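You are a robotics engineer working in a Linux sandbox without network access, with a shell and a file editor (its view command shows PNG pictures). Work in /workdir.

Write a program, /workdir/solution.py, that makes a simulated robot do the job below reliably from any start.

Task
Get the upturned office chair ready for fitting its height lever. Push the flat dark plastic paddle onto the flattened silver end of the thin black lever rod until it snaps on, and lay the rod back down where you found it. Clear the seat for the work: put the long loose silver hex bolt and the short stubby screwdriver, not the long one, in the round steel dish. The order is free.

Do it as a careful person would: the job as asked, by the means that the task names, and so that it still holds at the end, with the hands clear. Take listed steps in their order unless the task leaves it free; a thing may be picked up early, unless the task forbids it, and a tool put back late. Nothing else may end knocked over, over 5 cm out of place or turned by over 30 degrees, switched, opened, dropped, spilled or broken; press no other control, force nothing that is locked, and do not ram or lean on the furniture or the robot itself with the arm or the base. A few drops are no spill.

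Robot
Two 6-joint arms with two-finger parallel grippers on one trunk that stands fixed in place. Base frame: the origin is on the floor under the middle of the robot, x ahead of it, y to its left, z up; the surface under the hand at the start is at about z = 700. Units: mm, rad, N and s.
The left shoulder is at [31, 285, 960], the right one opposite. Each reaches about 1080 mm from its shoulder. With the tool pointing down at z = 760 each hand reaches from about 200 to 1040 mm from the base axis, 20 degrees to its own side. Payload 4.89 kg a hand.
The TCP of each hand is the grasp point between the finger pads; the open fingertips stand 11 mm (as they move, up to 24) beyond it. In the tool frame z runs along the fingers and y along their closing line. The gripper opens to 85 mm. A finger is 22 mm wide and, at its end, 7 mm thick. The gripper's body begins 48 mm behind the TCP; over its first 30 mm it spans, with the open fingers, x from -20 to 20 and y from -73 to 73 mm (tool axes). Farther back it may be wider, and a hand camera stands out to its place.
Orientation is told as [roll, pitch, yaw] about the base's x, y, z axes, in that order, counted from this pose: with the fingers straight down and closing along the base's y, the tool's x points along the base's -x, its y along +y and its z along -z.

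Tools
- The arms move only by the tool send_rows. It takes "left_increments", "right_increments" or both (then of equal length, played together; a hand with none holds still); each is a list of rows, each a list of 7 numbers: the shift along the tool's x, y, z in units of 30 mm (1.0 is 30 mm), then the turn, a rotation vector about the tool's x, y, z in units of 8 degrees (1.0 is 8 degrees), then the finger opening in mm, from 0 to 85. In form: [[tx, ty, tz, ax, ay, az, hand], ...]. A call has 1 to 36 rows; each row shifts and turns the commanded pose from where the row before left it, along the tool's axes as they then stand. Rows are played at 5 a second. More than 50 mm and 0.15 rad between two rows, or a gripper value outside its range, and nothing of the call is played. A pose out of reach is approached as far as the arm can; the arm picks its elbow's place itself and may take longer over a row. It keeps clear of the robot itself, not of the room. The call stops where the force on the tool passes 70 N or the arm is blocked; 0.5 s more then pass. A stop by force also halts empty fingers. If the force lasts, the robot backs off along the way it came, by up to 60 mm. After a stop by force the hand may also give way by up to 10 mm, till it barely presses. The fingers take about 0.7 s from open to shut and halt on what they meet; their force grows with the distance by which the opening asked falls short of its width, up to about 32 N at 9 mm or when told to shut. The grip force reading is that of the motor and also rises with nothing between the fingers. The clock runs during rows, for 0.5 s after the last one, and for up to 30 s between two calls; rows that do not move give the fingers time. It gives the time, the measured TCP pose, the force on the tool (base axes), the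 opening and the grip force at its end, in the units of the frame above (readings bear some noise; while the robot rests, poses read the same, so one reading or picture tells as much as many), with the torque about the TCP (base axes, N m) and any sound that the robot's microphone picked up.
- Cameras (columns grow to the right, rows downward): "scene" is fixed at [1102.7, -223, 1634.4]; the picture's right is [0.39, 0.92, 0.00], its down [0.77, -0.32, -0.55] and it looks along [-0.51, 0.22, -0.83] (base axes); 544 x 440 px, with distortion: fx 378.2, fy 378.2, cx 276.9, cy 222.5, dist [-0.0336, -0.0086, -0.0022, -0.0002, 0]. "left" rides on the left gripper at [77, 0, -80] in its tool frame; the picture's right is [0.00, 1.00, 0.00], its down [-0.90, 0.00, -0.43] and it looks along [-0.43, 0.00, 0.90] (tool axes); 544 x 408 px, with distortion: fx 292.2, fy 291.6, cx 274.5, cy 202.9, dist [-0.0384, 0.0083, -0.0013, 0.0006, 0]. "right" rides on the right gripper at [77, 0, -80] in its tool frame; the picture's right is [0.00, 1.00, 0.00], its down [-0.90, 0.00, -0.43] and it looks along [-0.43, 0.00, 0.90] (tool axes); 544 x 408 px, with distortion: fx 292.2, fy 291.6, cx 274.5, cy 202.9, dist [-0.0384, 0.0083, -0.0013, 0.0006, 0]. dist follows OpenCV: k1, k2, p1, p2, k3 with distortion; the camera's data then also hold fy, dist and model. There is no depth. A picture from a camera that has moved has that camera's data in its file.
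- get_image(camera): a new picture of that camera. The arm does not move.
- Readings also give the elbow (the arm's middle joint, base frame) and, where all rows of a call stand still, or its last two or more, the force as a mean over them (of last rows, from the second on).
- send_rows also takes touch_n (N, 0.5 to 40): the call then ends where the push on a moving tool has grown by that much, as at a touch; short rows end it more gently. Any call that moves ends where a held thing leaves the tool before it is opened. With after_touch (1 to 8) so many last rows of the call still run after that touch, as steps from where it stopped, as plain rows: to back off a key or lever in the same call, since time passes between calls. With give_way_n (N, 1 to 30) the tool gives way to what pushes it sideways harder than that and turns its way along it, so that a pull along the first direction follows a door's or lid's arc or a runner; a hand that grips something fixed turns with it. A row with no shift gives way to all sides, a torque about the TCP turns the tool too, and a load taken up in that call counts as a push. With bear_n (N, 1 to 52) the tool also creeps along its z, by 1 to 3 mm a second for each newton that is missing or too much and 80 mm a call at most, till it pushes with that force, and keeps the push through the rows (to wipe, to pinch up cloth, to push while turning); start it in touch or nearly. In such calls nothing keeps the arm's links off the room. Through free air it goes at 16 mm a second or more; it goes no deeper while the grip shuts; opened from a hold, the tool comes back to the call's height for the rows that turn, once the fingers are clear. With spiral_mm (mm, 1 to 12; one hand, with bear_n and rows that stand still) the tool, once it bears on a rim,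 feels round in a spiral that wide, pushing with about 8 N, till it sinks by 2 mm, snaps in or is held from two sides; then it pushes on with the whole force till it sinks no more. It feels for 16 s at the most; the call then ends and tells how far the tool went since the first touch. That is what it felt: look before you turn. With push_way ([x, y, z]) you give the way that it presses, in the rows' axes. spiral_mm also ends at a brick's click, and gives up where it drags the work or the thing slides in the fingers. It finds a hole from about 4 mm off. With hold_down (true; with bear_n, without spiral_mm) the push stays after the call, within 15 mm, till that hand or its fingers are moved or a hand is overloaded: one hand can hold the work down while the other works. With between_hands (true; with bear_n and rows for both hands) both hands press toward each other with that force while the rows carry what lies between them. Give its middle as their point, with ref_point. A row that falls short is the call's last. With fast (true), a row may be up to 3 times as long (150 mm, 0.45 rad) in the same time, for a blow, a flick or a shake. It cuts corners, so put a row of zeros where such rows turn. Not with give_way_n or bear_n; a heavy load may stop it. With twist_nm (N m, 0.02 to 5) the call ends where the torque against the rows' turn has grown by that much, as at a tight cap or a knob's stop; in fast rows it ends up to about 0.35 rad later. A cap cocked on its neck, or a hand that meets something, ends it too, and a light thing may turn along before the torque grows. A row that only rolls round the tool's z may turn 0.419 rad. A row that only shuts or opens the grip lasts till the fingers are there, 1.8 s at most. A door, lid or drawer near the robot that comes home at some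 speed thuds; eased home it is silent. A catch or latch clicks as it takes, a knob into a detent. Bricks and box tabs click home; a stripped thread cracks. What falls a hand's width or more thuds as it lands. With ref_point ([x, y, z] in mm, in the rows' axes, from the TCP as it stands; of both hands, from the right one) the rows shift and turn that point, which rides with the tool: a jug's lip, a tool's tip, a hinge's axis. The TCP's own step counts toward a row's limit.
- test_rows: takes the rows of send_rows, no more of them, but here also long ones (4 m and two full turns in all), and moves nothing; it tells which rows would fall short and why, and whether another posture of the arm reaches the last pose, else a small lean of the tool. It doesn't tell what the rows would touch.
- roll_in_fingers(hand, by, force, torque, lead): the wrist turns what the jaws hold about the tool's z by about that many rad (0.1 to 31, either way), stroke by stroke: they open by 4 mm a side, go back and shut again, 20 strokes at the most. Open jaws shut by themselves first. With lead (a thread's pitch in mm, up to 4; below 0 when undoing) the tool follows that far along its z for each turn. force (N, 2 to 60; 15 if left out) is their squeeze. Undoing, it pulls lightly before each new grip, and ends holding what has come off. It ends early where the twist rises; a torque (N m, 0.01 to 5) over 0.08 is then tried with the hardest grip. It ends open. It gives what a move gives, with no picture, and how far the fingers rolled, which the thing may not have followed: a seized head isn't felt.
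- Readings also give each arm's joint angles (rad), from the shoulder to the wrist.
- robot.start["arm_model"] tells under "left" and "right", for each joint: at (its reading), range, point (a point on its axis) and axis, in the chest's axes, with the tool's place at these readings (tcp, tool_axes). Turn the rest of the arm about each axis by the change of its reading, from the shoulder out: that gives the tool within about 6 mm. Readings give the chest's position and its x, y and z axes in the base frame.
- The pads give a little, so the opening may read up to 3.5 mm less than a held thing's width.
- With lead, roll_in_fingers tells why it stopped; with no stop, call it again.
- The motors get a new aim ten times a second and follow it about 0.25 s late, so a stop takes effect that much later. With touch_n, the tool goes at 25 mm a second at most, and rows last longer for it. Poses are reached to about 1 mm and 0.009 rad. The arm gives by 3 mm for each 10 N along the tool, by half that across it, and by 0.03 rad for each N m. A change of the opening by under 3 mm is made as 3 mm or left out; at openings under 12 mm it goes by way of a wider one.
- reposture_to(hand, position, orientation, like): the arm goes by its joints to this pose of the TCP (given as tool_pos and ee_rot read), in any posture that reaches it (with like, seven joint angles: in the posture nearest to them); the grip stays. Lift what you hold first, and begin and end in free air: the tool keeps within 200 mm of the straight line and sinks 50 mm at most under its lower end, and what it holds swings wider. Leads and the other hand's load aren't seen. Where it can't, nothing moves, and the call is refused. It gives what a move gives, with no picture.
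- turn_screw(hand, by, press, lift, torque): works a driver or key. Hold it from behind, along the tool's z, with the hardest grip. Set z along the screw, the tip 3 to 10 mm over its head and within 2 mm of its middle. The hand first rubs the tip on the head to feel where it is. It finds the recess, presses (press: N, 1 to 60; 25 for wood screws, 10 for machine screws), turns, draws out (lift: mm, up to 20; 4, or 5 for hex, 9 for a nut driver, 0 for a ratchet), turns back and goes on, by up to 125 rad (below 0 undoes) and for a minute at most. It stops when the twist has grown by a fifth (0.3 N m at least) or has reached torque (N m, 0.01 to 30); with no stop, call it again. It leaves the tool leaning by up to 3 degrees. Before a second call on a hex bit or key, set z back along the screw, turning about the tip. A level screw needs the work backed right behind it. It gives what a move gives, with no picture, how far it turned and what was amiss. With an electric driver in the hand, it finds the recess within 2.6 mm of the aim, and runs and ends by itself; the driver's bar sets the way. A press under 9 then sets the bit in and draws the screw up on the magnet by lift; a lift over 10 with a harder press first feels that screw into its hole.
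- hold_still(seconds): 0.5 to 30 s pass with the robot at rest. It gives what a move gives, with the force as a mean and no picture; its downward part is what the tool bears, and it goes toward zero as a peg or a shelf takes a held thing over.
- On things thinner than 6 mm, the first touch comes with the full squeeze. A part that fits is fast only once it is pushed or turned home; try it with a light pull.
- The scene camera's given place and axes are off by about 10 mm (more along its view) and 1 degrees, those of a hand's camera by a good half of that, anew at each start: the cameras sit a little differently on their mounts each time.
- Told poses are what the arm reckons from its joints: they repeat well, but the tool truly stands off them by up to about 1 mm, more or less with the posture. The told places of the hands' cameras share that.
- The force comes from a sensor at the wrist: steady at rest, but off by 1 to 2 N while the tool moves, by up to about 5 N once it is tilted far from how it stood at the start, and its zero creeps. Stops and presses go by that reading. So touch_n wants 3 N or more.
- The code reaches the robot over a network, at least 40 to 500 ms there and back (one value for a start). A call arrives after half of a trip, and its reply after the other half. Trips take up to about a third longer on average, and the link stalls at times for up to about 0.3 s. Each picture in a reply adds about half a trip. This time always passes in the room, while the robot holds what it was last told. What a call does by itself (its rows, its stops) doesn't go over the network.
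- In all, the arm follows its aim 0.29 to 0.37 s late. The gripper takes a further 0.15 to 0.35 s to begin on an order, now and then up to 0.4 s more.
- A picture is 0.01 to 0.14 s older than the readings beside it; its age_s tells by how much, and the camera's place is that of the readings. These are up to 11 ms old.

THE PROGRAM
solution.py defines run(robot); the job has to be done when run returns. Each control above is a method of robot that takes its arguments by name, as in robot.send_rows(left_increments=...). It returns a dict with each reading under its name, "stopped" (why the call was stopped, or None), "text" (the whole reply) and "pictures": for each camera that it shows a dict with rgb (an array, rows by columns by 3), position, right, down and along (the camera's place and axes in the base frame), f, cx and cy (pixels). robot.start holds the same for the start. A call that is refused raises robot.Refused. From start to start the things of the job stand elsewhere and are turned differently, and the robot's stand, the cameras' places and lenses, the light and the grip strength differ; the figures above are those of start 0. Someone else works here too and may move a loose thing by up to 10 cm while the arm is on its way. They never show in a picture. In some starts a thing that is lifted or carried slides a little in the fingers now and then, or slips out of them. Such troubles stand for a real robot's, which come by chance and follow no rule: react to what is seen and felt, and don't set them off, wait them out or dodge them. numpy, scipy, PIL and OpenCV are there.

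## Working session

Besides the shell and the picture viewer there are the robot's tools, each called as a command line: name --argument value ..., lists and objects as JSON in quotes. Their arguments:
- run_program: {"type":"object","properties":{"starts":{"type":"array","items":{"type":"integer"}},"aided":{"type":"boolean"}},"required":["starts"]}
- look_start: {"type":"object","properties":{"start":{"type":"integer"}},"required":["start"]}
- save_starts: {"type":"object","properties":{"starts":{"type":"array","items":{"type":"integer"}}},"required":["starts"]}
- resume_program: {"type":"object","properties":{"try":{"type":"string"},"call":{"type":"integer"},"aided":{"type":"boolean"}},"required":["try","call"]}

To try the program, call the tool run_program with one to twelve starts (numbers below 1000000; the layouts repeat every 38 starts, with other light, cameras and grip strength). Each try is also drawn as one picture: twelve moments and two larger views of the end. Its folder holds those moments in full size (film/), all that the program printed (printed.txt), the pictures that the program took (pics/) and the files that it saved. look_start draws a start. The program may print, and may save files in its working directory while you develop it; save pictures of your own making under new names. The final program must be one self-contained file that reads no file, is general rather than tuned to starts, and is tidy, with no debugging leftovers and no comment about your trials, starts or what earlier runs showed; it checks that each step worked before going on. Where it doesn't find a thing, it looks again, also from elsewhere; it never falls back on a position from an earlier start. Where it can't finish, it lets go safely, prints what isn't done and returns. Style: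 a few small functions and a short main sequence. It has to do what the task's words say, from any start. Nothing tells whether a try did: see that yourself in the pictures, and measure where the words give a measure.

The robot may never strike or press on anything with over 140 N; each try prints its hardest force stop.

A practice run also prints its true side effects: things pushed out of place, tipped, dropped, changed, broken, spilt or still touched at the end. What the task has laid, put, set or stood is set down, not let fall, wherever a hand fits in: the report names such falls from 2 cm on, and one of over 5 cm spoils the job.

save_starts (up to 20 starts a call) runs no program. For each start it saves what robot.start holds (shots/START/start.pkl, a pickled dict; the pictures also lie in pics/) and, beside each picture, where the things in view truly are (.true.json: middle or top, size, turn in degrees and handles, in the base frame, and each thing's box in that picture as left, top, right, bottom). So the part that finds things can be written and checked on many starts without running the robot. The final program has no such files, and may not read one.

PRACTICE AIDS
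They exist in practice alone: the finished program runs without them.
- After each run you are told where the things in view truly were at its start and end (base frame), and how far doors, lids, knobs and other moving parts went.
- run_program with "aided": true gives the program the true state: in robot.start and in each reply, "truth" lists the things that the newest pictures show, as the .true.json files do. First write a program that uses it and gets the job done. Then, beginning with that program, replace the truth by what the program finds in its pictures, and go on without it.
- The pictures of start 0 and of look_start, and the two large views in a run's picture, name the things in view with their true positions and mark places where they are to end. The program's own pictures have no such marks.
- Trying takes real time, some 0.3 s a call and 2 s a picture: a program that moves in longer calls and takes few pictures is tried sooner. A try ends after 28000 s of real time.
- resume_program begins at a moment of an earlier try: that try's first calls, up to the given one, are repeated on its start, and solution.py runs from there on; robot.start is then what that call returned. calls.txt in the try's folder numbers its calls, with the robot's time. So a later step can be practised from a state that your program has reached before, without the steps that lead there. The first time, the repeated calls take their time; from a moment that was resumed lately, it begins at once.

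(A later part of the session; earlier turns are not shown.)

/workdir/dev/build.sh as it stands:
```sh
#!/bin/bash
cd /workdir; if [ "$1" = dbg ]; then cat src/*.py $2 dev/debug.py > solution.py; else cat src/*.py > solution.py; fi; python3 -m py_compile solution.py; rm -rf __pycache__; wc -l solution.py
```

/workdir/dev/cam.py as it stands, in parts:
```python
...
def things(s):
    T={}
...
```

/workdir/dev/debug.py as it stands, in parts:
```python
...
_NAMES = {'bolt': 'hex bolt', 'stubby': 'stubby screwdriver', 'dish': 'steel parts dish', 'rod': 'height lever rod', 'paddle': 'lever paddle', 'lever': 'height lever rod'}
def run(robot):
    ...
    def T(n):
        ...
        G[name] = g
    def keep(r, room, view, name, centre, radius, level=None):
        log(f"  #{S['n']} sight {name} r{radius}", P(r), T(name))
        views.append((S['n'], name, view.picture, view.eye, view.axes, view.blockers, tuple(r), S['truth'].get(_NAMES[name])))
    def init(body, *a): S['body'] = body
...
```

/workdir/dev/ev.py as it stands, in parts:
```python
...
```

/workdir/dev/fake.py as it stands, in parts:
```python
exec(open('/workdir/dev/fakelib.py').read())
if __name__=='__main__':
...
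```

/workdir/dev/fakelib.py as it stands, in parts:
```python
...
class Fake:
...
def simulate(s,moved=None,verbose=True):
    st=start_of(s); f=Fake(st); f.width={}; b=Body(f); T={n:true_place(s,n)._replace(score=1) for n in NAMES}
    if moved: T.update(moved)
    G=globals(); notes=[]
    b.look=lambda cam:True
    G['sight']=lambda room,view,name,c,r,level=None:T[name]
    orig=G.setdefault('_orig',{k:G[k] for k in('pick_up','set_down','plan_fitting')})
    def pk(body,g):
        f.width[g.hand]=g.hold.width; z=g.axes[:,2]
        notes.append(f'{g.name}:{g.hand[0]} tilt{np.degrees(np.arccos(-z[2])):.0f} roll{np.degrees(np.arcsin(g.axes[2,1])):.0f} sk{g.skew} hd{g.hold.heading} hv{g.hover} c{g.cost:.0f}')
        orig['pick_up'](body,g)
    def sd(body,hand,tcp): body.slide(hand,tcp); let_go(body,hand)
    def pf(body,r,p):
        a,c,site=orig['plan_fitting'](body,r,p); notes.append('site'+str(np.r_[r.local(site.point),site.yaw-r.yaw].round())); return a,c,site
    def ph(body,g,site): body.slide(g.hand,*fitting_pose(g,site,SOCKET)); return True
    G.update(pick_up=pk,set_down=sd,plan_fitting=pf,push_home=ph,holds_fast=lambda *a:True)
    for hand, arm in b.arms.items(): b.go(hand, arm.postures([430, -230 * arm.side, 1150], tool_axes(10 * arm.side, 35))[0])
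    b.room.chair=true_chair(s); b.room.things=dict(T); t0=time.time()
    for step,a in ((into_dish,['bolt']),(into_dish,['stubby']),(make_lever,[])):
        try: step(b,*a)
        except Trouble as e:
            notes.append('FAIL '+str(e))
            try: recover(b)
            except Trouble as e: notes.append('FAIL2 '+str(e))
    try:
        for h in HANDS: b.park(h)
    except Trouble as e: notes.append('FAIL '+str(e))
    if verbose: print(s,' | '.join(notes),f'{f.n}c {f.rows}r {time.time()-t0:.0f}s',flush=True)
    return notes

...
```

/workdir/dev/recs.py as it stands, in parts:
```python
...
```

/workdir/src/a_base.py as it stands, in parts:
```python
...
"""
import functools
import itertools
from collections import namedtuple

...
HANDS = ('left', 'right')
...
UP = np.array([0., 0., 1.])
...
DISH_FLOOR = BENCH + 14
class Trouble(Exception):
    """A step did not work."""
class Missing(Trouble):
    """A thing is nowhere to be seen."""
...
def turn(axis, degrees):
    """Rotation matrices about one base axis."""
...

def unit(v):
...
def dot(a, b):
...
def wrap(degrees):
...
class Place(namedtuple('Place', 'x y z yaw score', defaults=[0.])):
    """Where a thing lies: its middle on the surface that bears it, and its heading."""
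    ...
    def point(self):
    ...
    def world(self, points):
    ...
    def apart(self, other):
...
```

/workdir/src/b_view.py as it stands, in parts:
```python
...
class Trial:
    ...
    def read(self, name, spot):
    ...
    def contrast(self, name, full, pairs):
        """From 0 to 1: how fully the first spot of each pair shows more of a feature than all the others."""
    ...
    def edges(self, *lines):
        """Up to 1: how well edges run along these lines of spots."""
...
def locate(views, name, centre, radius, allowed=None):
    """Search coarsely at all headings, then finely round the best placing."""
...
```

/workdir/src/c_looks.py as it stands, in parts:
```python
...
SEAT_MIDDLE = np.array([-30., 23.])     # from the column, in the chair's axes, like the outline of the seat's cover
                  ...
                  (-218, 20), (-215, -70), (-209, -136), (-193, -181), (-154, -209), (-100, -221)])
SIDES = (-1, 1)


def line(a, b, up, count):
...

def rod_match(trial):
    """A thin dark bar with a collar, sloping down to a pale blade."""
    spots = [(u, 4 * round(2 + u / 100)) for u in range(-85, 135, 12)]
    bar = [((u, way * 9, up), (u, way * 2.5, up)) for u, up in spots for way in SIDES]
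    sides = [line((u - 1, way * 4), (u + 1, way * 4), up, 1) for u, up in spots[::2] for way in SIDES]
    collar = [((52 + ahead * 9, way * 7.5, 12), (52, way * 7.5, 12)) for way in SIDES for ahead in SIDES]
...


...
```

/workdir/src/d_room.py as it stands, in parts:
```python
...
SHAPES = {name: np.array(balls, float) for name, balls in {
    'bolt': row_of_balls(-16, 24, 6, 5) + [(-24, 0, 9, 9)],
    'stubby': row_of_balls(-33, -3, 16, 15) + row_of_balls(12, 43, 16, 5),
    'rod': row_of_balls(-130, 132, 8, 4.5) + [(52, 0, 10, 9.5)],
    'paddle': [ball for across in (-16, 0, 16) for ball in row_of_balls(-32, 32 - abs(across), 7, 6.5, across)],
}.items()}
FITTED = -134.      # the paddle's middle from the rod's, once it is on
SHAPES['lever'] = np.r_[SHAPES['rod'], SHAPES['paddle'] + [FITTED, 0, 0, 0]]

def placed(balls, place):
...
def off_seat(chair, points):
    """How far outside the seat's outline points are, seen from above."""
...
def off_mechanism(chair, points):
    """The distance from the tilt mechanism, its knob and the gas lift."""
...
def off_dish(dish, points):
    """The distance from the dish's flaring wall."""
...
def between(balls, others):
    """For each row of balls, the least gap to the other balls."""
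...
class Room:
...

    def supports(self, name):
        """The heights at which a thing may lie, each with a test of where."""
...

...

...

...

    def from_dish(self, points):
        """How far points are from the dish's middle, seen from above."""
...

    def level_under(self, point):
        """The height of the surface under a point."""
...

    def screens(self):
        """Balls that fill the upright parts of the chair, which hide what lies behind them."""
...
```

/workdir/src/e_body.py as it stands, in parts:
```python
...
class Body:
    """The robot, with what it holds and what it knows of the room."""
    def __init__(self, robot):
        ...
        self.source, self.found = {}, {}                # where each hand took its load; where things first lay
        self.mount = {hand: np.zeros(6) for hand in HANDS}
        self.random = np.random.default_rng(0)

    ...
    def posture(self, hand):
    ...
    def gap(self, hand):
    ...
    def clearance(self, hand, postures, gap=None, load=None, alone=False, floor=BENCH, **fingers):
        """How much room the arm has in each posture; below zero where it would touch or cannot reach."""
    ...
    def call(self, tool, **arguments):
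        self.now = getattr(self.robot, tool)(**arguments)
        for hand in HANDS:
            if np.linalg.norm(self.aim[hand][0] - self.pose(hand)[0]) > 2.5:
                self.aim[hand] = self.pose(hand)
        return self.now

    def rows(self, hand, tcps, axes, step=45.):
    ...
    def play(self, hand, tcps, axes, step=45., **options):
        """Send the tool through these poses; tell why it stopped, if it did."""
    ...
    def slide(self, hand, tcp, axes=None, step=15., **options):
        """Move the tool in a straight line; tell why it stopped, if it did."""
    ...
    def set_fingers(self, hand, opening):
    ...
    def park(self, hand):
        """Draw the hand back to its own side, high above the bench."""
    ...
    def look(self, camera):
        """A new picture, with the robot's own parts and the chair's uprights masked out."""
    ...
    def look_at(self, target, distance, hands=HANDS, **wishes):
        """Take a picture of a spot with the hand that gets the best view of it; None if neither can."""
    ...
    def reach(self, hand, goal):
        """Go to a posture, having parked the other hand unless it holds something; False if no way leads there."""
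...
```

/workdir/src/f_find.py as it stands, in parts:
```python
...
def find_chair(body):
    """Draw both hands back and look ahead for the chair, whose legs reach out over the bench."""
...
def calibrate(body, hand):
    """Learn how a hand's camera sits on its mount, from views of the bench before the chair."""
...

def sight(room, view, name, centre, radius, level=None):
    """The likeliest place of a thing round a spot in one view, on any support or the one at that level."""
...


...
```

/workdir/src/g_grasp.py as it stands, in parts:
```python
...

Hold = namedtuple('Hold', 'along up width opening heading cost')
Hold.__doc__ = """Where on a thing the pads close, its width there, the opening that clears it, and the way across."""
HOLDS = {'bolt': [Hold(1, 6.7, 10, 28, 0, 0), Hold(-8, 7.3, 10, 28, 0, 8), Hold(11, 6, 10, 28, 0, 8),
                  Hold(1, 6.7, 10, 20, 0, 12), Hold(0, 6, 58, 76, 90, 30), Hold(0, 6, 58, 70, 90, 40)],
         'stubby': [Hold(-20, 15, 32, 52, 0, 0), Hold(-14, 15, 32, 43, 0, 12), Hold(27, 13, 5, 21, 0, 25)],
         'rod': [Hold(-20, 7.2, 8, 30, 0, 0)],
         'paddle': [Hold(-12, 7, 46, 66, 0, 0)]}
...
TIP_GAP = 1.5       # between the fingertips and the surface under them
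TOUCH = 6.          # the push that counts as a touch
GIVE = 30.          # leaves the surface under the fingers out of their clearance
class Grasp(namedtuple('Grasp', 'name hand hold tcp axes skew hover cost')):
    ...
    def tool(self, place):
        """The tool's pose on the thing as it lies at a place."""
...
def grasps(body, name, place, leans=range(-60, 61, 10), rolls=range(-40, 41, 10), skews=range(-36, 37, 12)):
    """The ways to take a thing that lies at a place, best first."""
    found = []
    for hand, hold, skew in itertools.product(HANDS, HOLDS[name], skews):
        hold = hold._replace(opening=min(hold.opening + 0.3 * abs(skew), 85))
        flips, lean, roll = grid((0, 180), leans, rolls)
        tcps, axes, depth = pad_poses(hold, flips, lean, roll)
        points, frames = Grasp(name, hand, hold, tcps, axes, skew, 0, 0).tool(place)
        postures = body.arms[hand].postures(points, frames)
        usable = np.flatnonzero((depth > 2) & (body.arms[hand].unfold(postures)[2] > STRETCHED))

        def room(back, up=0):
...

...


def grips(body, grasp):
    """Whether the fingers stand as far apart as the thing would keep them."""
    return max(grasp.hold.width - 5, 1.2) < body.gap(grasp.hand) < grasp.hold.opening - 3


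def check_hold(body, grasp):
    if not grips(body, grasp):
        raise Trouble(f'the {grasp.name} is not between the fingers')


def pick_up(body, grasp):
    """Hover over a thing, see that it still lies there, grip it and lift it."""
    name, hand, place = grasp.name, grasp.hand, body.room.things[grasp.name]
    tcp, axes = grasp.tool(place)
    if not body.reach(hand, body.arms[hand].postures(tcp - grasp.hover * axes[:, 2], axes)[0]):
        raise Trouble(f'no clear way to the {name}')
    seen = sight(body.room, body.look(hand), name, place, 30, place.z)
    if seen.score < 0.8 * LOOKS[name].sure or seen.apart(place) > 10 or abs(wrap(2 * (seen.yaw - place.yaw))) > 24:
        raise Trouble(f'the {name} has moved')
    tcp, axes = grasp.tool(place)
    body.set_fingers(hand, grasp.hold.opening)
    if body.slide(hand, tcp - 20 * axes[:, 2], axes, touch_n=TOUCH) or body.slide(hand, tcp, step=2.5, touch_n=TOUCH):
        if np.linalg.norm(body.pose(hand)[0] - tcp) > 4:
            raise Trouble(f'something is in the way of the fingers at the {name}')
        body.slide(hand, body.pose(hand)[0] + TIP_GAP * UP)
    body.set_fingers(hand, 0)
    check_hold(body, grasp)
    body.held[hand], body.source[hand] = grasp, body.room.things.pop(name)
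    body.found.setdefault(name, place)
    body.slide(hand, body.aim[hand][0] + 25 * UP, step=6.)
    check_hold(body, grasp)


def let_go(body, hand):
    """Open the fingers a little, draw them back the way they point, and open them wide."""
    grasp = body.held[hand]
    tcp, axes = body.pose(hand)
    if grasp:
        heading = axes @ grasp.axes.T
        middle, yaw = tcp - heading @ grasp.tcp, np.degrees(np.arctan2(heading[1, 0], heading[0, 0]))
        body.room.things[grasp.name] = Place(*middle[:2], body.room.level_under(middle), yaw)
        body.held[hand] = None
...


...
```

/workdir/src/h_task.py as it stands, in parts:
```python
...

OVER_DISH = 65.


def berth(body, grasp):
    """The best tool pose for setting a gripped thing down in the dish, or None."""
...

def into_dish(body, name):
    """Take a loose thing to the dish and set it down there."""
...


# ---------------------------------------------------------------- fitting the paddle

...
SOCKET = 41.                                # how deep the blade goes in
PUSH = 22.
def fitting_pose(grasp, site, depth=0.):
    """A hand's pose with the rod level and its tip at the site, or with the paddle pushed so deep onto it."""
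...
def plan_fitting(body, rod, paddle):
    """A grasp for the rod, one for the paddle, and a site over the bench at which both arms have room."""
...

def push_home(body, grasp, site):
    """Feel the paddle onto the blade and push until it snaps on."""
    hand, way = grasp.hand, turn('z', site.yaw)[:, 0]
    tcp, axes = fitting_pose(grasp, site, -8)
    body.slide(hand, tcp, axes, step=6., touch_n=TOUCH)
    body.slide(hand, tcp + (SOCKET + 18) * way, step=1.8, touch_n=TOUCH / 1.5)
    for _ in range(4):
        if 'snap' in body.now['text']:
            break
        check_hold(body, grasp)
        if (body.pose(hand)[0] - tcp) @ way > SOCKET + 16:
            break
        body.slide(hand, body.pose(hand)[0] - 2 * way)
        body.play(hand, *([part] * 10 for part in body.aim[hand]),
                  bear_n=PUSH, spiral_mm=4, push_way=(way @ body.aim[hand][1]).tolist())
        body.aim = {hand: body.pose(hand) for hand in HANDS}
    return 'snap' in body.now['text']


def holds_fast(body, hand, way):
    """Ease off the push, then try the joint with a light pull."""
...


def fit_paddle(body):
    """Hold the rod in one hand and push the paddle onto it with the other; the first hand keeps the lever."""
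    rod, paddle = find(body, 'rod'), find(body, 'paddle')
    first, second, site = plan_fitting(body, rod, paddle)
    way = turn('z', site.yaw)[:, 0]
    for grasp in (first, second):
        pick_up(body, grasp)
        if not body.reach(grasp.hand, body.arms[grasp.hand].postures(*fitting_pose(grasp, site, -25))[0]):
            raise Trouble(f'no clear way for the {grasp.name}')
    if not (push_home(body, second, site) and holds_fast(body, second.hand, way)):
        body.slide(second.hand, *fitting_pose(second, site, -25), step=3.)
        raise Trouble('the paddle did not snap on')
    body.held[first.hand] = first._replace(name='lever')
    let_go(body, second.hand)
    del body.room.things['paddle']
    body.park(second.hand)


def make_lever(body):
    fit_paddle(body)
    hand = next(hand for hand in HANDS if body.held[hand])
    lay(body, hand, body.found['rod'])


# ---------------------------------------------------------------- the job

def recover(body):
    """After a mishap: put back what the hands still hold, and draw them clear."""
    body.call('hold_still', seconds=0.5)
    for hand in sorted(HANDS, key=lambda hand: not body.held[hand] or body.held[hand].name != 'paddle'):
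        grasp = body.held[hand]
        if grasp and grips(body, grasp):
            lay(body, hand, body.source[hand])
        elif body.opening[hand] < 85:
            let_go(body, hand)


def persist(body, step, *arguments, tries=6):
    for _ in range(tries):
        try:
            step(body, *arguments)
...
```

View /workdir/v/m.png

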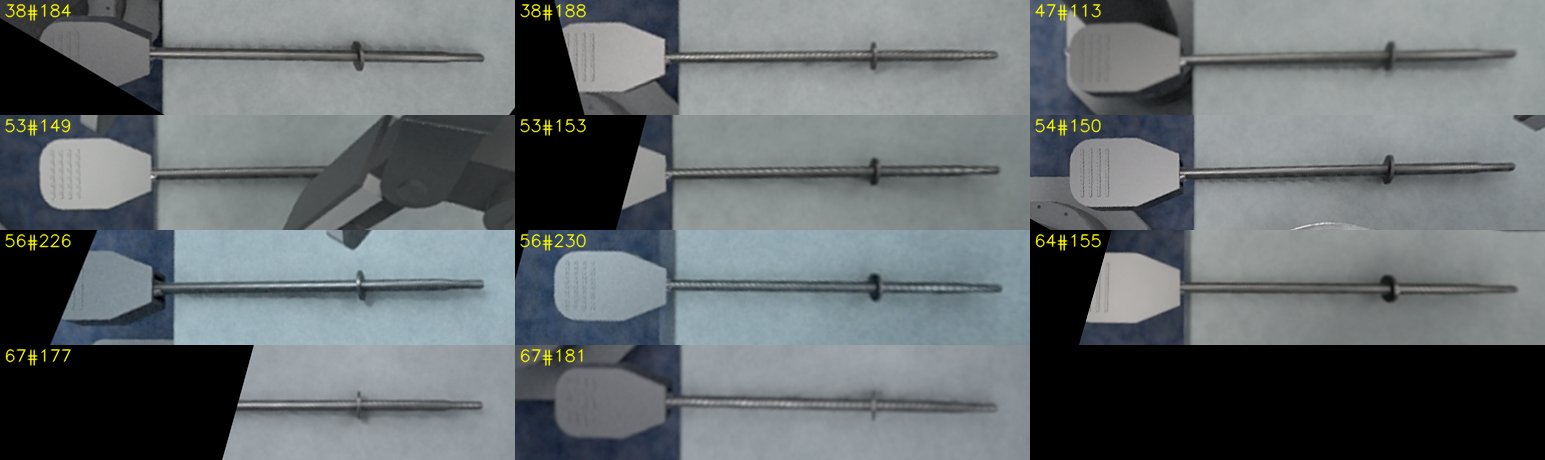

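```bash
cd /workdir && python3 - <<'EOF'
def sub(f,a,b,c=1):
    s=open(f).read(); assert a in s,(f,a); open(f,'w').write(s.replace(a,b,c))
s=open('src/c_looks.py').read()
a=s.index('def rod_match')
s=s[:a]+'''def shank_match(trial):
    """A thin dark bar with a collar."""
    spots = [(u, 4 * round(2 + u / 100)) for u in range(-85, 135, 12)]
    bar = [((u, way * 9, up), (u, way * 2.5, up)) for u, up in spots for way in SIDES]
    sides = [line((u - 1, way * 4), (u + 1, way * 4), up, 1) for u, up in spots[::2] for way in SIDES]
    collar = [((52 + ahead * 9, way * 7.5, 12), (52, way * 7.5, 12)) for way in SIDES for ahead in SIDES]
    end = [((142, way * 1.5, 12), (133, way * 1.5, 12)) for way in SIDES]
    return (0.4 * trial.contrast('light', 0.4, bar) + 0.24 * trial.edges(*sides)
            + 0.24 * trial.contrast('light', 0.4, collar) + 0.12 * trial.contrast('light', 0.3, end))


def rod_match(trial):
    """The shank, sloping down to a pale blade."""
    blade = [((u, 0, 4), (u + 36, way * 3, 4)) for u in (-120, -112, -104) for way in SIDES]
    return 0.85 * shank_match(trial) + 0.15 * trial.contrast('light', 0.5, blade)


def paddle_outline(middle, up):
    lines = [line((38.5, -12), (38.5, 12), up, 3), line((-38.5, -12), (-38.5, 12), up, 3)]
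    for way in SIDES:
        lines += [line((-26, way * 23), (8, way * 23), up, 4), line((10, way * 23), (38, way * 13), up, 4),
                  line((-37, way * 16), (-31, way * 22), up, 1)]
    return [np.add(spots, (middle, 0, 0)) for spots in lines]


def paddle_match(trial):
    """An outline that tapers to the socket, less green and mostly darker than the bench."""
    rim = [((u, way * (v + 8), 14), (u, way * (v - 5), 14)) for way in SIDES
           for u, v in ((-25, 23), (-10, 23), (5, 23), (20, 19), (32, 15))]
    rim += [((way * 47, v, 14), (way * 33, v, 14)) for way in SIDES for v in (-7, 7)]
    return (0.55 * trial.edges(*paddle_outline(0, 14)) + 0.3 * trial.contrast('green', 0.04, rim)
            + 0.15 * trial.contrast('light', 0.3, rim))


def lever_match(trial):
    """The shank with the paddle over its blade."""
    return 0.6 * shank_match(trial) + 0.4 * trial.edges(*paddle_outline(FITTED, 12))


Looks = namedtuple('Looks', 'match reach step stride sure distance slants')
Looks.__doc__ = """How to find a thing: its score, how far its spots lie from its middle, the coarse search's steps
in place and heading, the score that proves it, and the distance and slants from which it shows best."""
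LOOKS = {'chair': Looks(chair_match, 380, 8., 5, 0.3, 300, [0]),
         'dish': Looks(dish_match, 95, 3., 360, 0.5, 280, [10]),
         'bolt': Looks(bolt_match, 40, 2., 9, 0.68, 190, [25, 0]),
         'stubby': Looks(stubby_match, 45, 2., 9, 0.7, 190, [0]),
         'rod': Looks(rod_match, 145, 3., 3, 0.66, 310, [0]),
         'paddle': Looks(paddle_match, 50, 2., 9, 0.55, 190, [25]),
         'lever': Looks(lever_match, 175, 3., 3, 0.6, 380, [0])}
'''
s=s.replace("SIDES = (-1, 1)\n","SIDES = (-1, 1)\nFITTED = -134.                          # the paddle's middle from the rod's, once it is on\n")
open('src/c_looks.py','w').write(s)
sub('src/d_room.py',"FITTED = -134.      # the paddle's middle from the rod's, once it is on\n","")
s=open('src/d_room.py').read()
a=s.index('    def supports'); b=s.index('    def from_dish')
s=s[:a]+'''    def levels(self, points):
        """The height of the surface under each point."""
        from_dish = np.linalg.norm(points[..., :2] - self.things.get('dish', (np.inf, np.inf))[:2], axis=-1)
        return np.where(off_seat(self.chair, points) < 0, SEAT, np.where(from_dish < 70, DISH_FLOOR, BENCH))

    def may_bear(self, name, points):
        """Whether a thing's middle could rest at these points."""
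        if name == 'dish':
            return off_seat(self.chair, points) > 0
        free = (self.levels(points) == points[..., 2]) & (off_mechanism(self.chair, points + 8 * UP) > 3)
        for key, place in self.things.items():
            if key == 'dish':
                free &= off_dish(place, points + 8 * UP) > 7
            elif key != name:
                free &= between(np.insert(points, 3, 0, -1)[..., None, :], placed(SHAPES[key], place)) > 5
        return free

'''+s[s.index('    def screens'):]
open('src/d_room.py','w').write(s)
sub('src/g_grasp.py',"body.room.level_under(middle)","float(body.room.levels(middle))")
EOF
cat > src/f_find.py.new <<'EOF'
def sight(room, views, name, centre, radius):
    """The likeliest place of a thing within a radius of a spot, on the surface at that spot's height."""
    return locate(views, name, centre, radius, functools.partial(room.may_bear, name))


def note(room, view, name, centre, radius):
    """Note where a wide view seems to show a thing whose place is not known."""
    if name not in room.things and (place := sight(room, [view], name, centre, radius)).score > LOOKS[name].sure:
        room.things[name] = place


def survey(body):
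    """Find the chair, set up the cameras and take stock of the seat."""
    find_chair(body)
    for hand in HANDS:
        calibrate(body, hand)
    views = [view for spot in seat_spots(body.room.chair)[:2] if (view := body.look_at(spot, 300))]
    if views:
        body.room.chair = locate(views, 'chair', body.room.chair.point, 40)
    for view, name in itertools.product(views, FOR_THE_DISH):
        note(body.room, view, name, body.room.chair.world([*SEAT_MIDDLE, 0]), 280)


def seat_spots(chair):
    """The seat's quarters, the nearer ones first."""
    spots = chair.world([(*(SEAT_MIDDLE + (ahead * 80, way * 120)), 0) for ahead in SIDES for way in SIDES])
    return sorted(spots, key=lambda spot: (spot - chair.point) @ unit(chair.point * [1, 1, 0]))


def search_spots(room, name):
    """Where to look for a thing, the likeliest spots first."""
    bench = [np.array([x, y, BENCH]) for x in (550, 750, 380) for y in (-130, 230, -380, 450)]
    spots = [spot for spot in bench if off_seat(room.chair, spot) > 40]
    if name in FOR_THE_DISH:
        spots = seat_spots(room.chair) + spots
    if last := room.things.get(name):
        spots = [np.array([last.x, last.y, level]) for level in {last.z, BENCH} - {DISH_FLOOR}] + spots
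    if name in FOR_THE_DISH and 'dish' in room.things:
        spots.append(np.array([*room.things['dish'][:2], DISH_FLOOR]))
    return sorted(spots, key=lambda spot: last.apart(spot) if last else 0)


def look_closely(body, name):
    """Prove a thing's noted place by a close look, following it if it has moved; else forget the place."""
    looks, guess = LOOKS[name], body.room.things.pop(name)
    for more in (0, 15, 0):
        views = [view for slant in looks.slants
                 if (view := body.look_at(guess.point, looks.distance, slant=slant + more))]
        place = sight(body.room, views, name, guess.point, 130) if views else guess._replace(score=0)
        if place.score > looks.sure and place.apart(guess) < 40:
            body.room.things[name] = place
            return place
        if place.score < 0.8 * looks.sure:
            return None
        guess = place
    return None


def find(body, name):
    """Where a thing lies now. Looks where it was last seen, then everywhere, then again from other angles."""
    spots = search_spots(body.room, name)
    if name in body.room.things and (place := look_closely(body, name)):
        return place
    for slant, spot in itertools.product((15, 35), spots):
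        if view := body.look_at(spot, {BENCH: 400, SEAT: 300, DISH_FLOOR: 220}[spot[2]], slant=slant):
            for wanted in dict.fromkeys(['dish', name] if spot[2] == BENCH else [name]):
                note(body.room, view, wanted, spot, 260)
        if name in body.room.things and (place := look_closely(body, name)):
            return place
    raise Missing(f'the {name} is not to be seen')
EOF
python3 - <<'EOF'
s=open('/workdir/src/f_find.py').read()
open('/workdir/src/f_find.py','w').write(s[:s.index('def sight')]+open('/workdir/src/f_find.py.new').read())
EOF
rm src/f_find.py.new; python3 dev/ev.py lever '014*' 700;  python3 dev/ev.py rod '014*' 700; python3 dev/ev.py paddle '014*' 700
```

```text
lever 700.0 21 rms [0.89 1.13 0.44] mean [-0.32 -0.1  -0.16] scores [0.45 0.6  0.85 0.96]
    47#111(-0,-0,-0)0.61 53#149(-0,-1,-1)0.52 54#147(1,1,-0)0.60 67#177(-1,1,0)0.45
rod 700.0 38 rms [1.41 0.93 0.31] mean [-0.93 -0.35 -0.22] scores [0.71 0.74 0.87 0.97]
    
paddle 700.0 38 rms [0.99 0.91 0.53] mean [-0.14  0.15  0.04] scores [0.64 0.67 0.7  0.82]
    
```

```bash
cd /workdir && python3 - <<'EOF'
def sub(f,a,b,c=1):
    s=open(f).read(); assert a in s,(f,a); open(f,'w').write(s.replace(a,b,c))
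sub('src/c_looks.py',"return 0.6 * shank_match(trial) + 0.4 * trial.edges","return 0.5 * shank_match(trial) + 0.5 * trial.edges")
sub('src/c_looks.py',"Looks(lever_match, 175, 3., 3, 0.6, 380, [0])","Looks(lever_match, 175, 3., 3, 0.64, 380, [0])")
sub('src/a_base.py',"from collections import namedtuple","from collections import Counter, namedtuple")
sub('src/e_body.py',"""        self.now = getattr(self.robot, tool)(**arguments)
""","""        try:
            self.now = getattr(self.robot, tool)(**arguments)
        except self.robot.Refused as refusal:
            self.aim = {hand: self.pose(hand) for hand in HANDS}
            raise Trouble(f'the robot refused a call: {refusal}') from refusal
""")
sub('src/e_body.py',"""        self.mount = {""","""        self.misses = Counter()                         # grasps that failed, by thing
        self.mount = {""")
s=open('src/g_grasp.py').read()
s=s.replace("""Hold = namedtuple('Hold', 'along up width opening heading cost')
Hold.__doc__ = \"\"\"Where on a thing the pads close, its width there, the opening that clears it, and the way across.\"\"\"
""","""Hold = namedtuple('Hold', 'along up width opening heading cost')
Hold.__doc__ = \"\"\"Where on a thing the pads close, its width there, the opening that clears it, and the way across.\"\"\"
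""")
s=s.replace("""    for hand, hold, skew in itertools.product(HANDS, HOLDS[name], skews):
        hold = hold._replace(opening=min(hold.opening + 0.3 * abs(skew), 85))
""","""    for hand, hold, skew in itertools.product(HANDS, HOLDS[name], skews):
        if hold.heading and skew:
            continue
        hold = hold._replace(opening=hold.opening + 0.3 * abs(skew),
                             cost=hold.cost + body.random.uniform(0, 12 * body.misses[name]))
""")
s=s[:s.index('def grips')]+'''def grips(body, grasp):
    """Whether the fingers stand as far apart as the thing, held as meant, keeps them."""
    return -3.5 < body.gap(grasp.hand) - grasp.hold.width < 2.5


def check_hold(body, grasp):
    if not grips(body, grasp):
        body.misses[grasp.name] += 1
        raise Trouble(f'the {grasp.name} does not sit between the fingers')


def still_lies(body, hand, name, place):
    """False if the hovering hand's camera has a good view of a thing's place and does not see it there."""
    view = body.look(hand)
    if unit(view.eye - place.point)[2] < 0.7:
        return True
    seen = sight(body.room, [view], name, place.point, 30)
    return seen.score > 0.7 * LOOKS[name].sure and seen.apart(place) < 12 and abs(wrap(2 * (seen.yaw - place.yaw))) < 24


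def pick_up(body, grasp):
    """Hover over a thing, see that it still lies there, grip it and lift it."""
    name, hand, place = grasp.name, grasp.hand, body.room.things[grasp.name]
    tcp, axes = grasp.tool(place)
    arrived = body.reach(hand, body.arms[hand].postures(tcp - grasp.hover * axes[:, 2], axes)[0])
    if not (arrived and (body.misses[name] > 1 or still_lies(body, hand, name, place))):
        body.misses[name] += 1
        raise Trouble(f'the {name} has moved' if arrived else f'no clear way to the {name}')
    body.set_fingers(hand, grasp.hold.opening)
    if body.slide(hand, tcp - 20 * axes[:, 2], axes, touch_n=TOUCH) or body.slide(hand, tcp, step=2.5, touch_n=TOUCH):
        if np.linalg.norm(body.pose(hand)[0] - tcp) > 4:
            body.misses[name] += 1
            raise Trouble(f'something is in the way of the fingers at the {name}')
        body.slide(hand, body.pose(hand)[0] + TIP_GAP * UP)
    body.set_fingers(hand, 0)
    check_hold(body, grasp)
    body.held[hand], body.source[hand] = grasp, body.room.things.pop(name)
    body.found.setdefault(name, place)
    body.slide(hand, body.aim[hand][0] + 20 * UP, step=6.)
    check_hold(body, grasp)


def under_load(body, hand):
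    """The place that lies under what a hand holds."""
    grasp, (tcp, axes) = body.held[hand], body.pose(hand)
    heading = axes @ grasp.axes.T
    middle, yaw = tcp - heading @ grasp.tcp, np.degrees(np.arctan2(heading[1, 0], heading[0, 0]))
    return Place(*middle[:2], float(body.room.levels(middle)), yaw)


def let_go(body, hand):
    """Open the fingers a little, draw them back the way they point, and open them wide."""
    grasp, (tcp, axes) = body.held[hand], body.pose(hand)
    if grasp:
        body.room.things[grasp.name], body.held[hand] = under_load(body, hand), None
    body.set_fingers(hand, min(max(body.gap(hand) + 14, body.opening[hand]), 85))
    ways = np.array([-70 * axes[:, 2], 70 * UP, -45 * axes[:, 2], 45 * UP, 25 * UP])
    steps = (tcp + np.multiply.outer(ways, [0.3, 0.6, 1]).swapaxes(1, 2)).reshape(-1, 3)
    postures = body.arms[hand].postures(steps, np.tile(axes, (len(steps), 1, 1)))
    room = body.clearance(hand, postures, give=GIVE, ignore=grasp and grasp.name).reshape(-1, 3).min(1)
    body.slide(hand, tcp + ways[np.argmax(np.minimum(room, 6))], step=8.)
    if body.clearance(hand, body.posture(hand)[None], 85.)[0] > 3:
        body.set_fingers(hand, 85)


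def set_down(body, hand, tcp):
    """Lower what the hand holds and let go where it touches; if that is not at about this pose, lift it again."""
    start = body.aim[hand][0]
    touched = (body.slide(hand, tcp + 14 * UP, step=5., touch_n=TOUCH)
               or body.slide(hand, tcp - 8 * UP, step=1.5, touch_n=TOUCH / 1.5))
    if body.gap(hand) < EMPTY:
        raise Trouble(f'the {body.held[hand].name} has slipped out of the fingers')
    if not touched or body.pose(hand)[0][2] > tcp[2] + 20:
        body.slide(hand, start, step=8.)
        return False
    body.slide(hand, body.pose(hand)[0] + 0.8 * UP)
    let_go(body, hand)
    return True


def lay(body, hand, place):
    """Lay what the hand holds at a place."""
    tcp, axes = body.held[hand].tool(place)
    if not (body.reach(hand, body.arms[hand].postures(tcp + 22 * UP, axes)[0]) and set_down(body, hand, tcp)):
        raise Trouble(f'the {body.held[hand].name} cannot be laid down there')
'''
s=s.replace("TOUCH = 6.  ","EMPTY = 1.5         # fingers closer than this hold nothing\nTOUCH = 6.  ")
open('src/g_grasp.py','w').write(s)

s=open('src/h_task.py').read()
s=s.replace("OVER_DISH = 65.\n","OVER_DISH = 42.     # how far above the dish's floor a thing clears the rim\n")
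a=s.index('def into_dish'); b=s.index('# ---------------------------------------------------------------- fitting the paddle')
s=s[:a]+'''def find_dish(body):
    """Where the dish stands now. What lies in it moves with it."""
    things = body.room.things
    before, dish = things.get('dish'), find(body, 'dish')
    for name, place in things.items():
        if before and place.z == DISH_FLOOR:
            things[name] = place._replace(x=place.x + dish.x - before.x, y=place.y + dish.y - before.y)
    return dish


def carry_to_dish(body, name, place):
    """Take a thing to the dish and set it down there."""
    grasp = next((grasp for grasp in grasps(body, name, place)[:60] if berth(body, grasp)), None)
    if grasp is None:
        raise Trouble(f'no hand can take the {name} to the dish')
    hand, confirmed = grasp.hand, False
    pick_up(body, grasp)
    for _ in range(4):
        dish, pose = body.room.things['dish'], berth(body, grasp)
        if pose is None or not body.reach(hand, body.arms[hand].postures(pose[0] + OVER_DISH * UP, pose[1])[0]):
            raise Trouble(f'no clear way to the dish with the {name}')
        seen = sight(body.room, [body.look(hand)], 'dish', dish.point, 120)
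        in_place = confirmed or (seen.score > 0.4 * LOOKS['dish'].sure and seen.apart(dish) < 10)
        if in_place and set_down(body, hand, pose[0]):
            return
        confirmed = find_dish(body).apart(dish) < 8
    raise Trouble(f'the {name} does not come to rest in the dish')


def into_dish(body, name):
    """See to it that a loose thing lies in the dish."""
    find_dish(body)
    if (place := find(body, name)).z != DISH_FLOOR:
        carry_to_dish(body, name, place)
        if find(body, name).z != DISH_FLOOR:
            raise Trouble(f'the {name} is not in the dish')


'''+s[b:]
a=s.index('def push_home'); b=s.index('def holds_fast')
s=s[:a]+'''def push_home(body, grasp, site):
    """Feel the paddle onto the blade and push until it snaps on."""
    hand, way = grasp.hand, turn('z', site.yaw)[:, 0]
    tcp, axes = fitting_pose(grasp, site, -8)
    body.slide(hand, tcp, axes, step=6., touch_n=TOUCH)
    body.slide(hand, tcp + (SOCKET + 18) * way, step=1.8, touch_n=TOUCH / 1.5)
    for pushes in range(3):
        depth = (body.pose(hand)[0] - tcp) @ way - 8
        if 'snap' in body.now['text'] or depth > SOCKET + 8 or (pushes and depth < 15):
            break
        body.slide(hand, body.pose(hand)[0] - 2 * way)
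        body.play(hand, *([part] * 10 for part in body.aim[hand]),
                  bear_n=PUSH, spiral_mm=4, push_way=(way @ body.aim[hand][1]).tolist())
        body.aim = {hand: body.pose(hand) for hand in HANDS}
    return 'snap' in body.now['text']


'''+s[b:]
a=s.index('def fit_paddle')
s=s[:a]+'''def fit_paddle(body):
    """Hold the rod in one hand and push the paddle onto it with the other; tell which hand keeps the lever."""
    paddle, rod = find(body, 'paddle'), find(body, 'rod')
    first, second, site = plan_fitting(body, rod, paddle)
    way = turn('z', site.yaw)[:, 0]
    for grasp in (first, second):
        pick_up(body, grasp)
        if not body.reach(grasp.hand, body.arms[grasp.hand].postures(*fitting_pose(grasp, site, -25))[0]):
            raise Trouble(f'no clear way for the {grasp.name}')
    check_hold(body, first)
    if not (push_home(body, second, site) and holds_fast(body, second.hand, way)):
        body.slide(second.hand, body.pose(second.hand)[0] + way * dot(
            fitting_pose(second, site, -25)[0] - body.pose(second.hand)[0], way), step=3.)
        raise Trouble('the paddle did not snap on')
    body.held[first.hand] = first._replace(name='lever')
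    let_go(body, second.hand)
    del body.room.things['paddle']
    body.park(second.hand)
    return first.hand


def make_lever(body):
    """See to it that the paddle is on the rod, and that the rod lies where it was found."""
    if 'lever' not in body.room.things:
        lay(body, fit_paddle(body), body.found['rod'])
    lever, home = find(body, 'lever'), body.found['rod']
    if lever.apart(home) > 15 or abs(wrap(lever.yaw - home.yaw)) > 8:
        grasp = next((grasp for grasp in grasps(body, 'lever', lever, rolls=[0], skews=[0]) if body.clearance(
            grasp.hand, body.arms[grasp.hand].postures(*grasp.tool(home)), 25, alone=True, give=GIVE, ignore='lever') > 0), None)
        if grasp:
            pick_up(body, grasp)
            lay(body, grasp.hand, home)
        raise Trouble('the lever did not lie where the rod was found')


# ---------------------------------------------------------------- the job

def empty_hand(body, hand):
    """Lay a hand's load back where it was taken, or else straight down, and open the fingers."""
    for spot in (lambda: body.source[hand], lambda: under_load(body, hand)):
        if body.held[hand] and body.gap(hand) > EMPTY:
            with contextlib.suppress(Trouble):
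                lay(body, hand, spot())
    if body.opening[hand] < 85:
        let_go(body, hand)


def recover(body):
    """After a mishap: let things come to rest, and empty the hands, the paddle's first."""
    body.call('hold_still', seconds=1.)
    for hand in sorted(HANDS, key=lambda hand: bool(body.held[hand]) and body.held[hand].name != 'paddle'):
        empty_hand(body, hand)


def attempt(body, step, *arguments):
    """Try a step once; tell what went wrong, if anything."""
    try:
        step(body, *arguments)
    except Trouble as trouble:
        print(f'Trouble: {trouble}.')
        with contextlib.suppress(Trouble):
            recover(body)
        return trouble
    return None


def persist(body, step, *arguments):
    """Try a step until it works; tell whether it did."""
    searches = 0
    for _ in range(TRIES):
        trouble = attempt(body, step, *arguments)
        searches += isinstance(trouble, Missing)
        if trouble is None or searches > 1:
            break
    return trouble is None


def run(robot):
    body = Body(robot)
    jobs = {'the bolt in the dish': (into_dish, 'bolt'), 'the stubby screwdriver in the dish': (into_dish, 'stubby'),
            'the paddle on the rod, and the rod in its place': (make_lever,)}
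    undone = list(jobs)
    if persist(body, survey):
        for _ in range(2):
            undone = [job for job in jobs if not persist(body, *jobs[job])]
    for hand in HANDS:
        attempt(body, Body.park, hand)
    print('Not done: ' + '; '.join(undone) if undone else 'Done.')
'''
s=s.replace("# ---------------------------------------------------------------- the job\n\n","# ---------------------------------------------------------------- the job\n\nTRIES = 10\n\n\n")
open('src/h_task.py','w').write(s)
sub('src/a_base.py',"import functools","import contextlib\nimport functools")

sub('dev/debug.py',"def keep(r, room, view, name, centre, radius, level=None):\n","def keep(r, room, vs, name, centre, radius):\n")
sub('dev/debug.py',"        views.append((S['n'], name, view.picture, view.eye, view.axes, view.blockers, tuple(r), S['truth'].get(_NAMES[name])))","        for i, view in enumerate(vs[::-1]): views.append((S['n'] - i, name, view.picture, view.eye, view.axes, view.blockers, tuple(r), S['truth'].get(_NAMES[name])))")
sub('dev/debug.py',"""f"  #{S['n']} sight {name} r{radius}\"""","""f"  #{S['n']} sight {name} r{radius}\"""")
sub('dev/fakelib.py',"G['sight']=lambda room,view,name,c,r,level=None:T[name]","G['sight']=lambda room,view,name,c,r:T[name]; G['still_lies']=lambda *a:True; b.room.levels")
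sub('dev/fakelib.py',"def sd(body,hand,tcp): body.slide(hand,tcp); let_go(body,hand)","def sd(body,hand,tcp):\n        n=body.held[hand].name; body.slide(hand,tcp); let_go(body,hand); T[n]=body.room.things[n]._replace(score=1); return True")
EOF
sed -i 's/; b.room.levels$//' dev/fakelib.py; dev/build.sh dbg; timeout 500 python3 dev/fake.py 4 5 15 18 2>&1 | cut -c1-330
```

```text
1355 solution.py
4 bolt:l tilt30 roll0 sk0 hd0 hv90 c21 | stubby:l tilt30 roll0 sk0 hd0 hv90 c16 | site[30.  0. 30. 45.] | rod:l tilt0 roll0 sk0 hd0 hv90 c3 | paddle:r tilt0 roll0 sk0 hd0 hv90 c3 64c 571r 7s
5 bolt:l tilt30 roll0 sk0 hd0 hv90 c38 | stubby:l tilt44 roll-20 sk36 hd0 hv90 c89 | site[30.  0. 30. 45.] | rod:l tilt0 roll0 sk0 hd0 hv90 c3 | paddle:r tilt0 roll0 sk0 hd0 hv90 c2 64c 563r 6s
15 bolt:l tilt50 roll0 sk-36 hd0 hv90 c91 | stubby:r tilt51 roll10 sk0 hd0 hv90 c35 | site[30.  0. 30.  0.] | rod:l tilt15 roll0 sk0 hd0 hv90 c16 | paddle:r tilt0 roll0 sk0 hd0 hv90 c3 64c 562r 6s
18 bolt:l tilt30 roll0 sk0 hd90 hv90 c56 | stubby:l tilt41 roll-10 sk24 hd0 hv90 c51 | site[30.  0. 30. 45.] | rod:l tilt0 roll0 sk0 hd0 hv90 c3 | paddle:r tilt0 roll0 sk0 hd0 hv90 c1 63c 530r 4s
```

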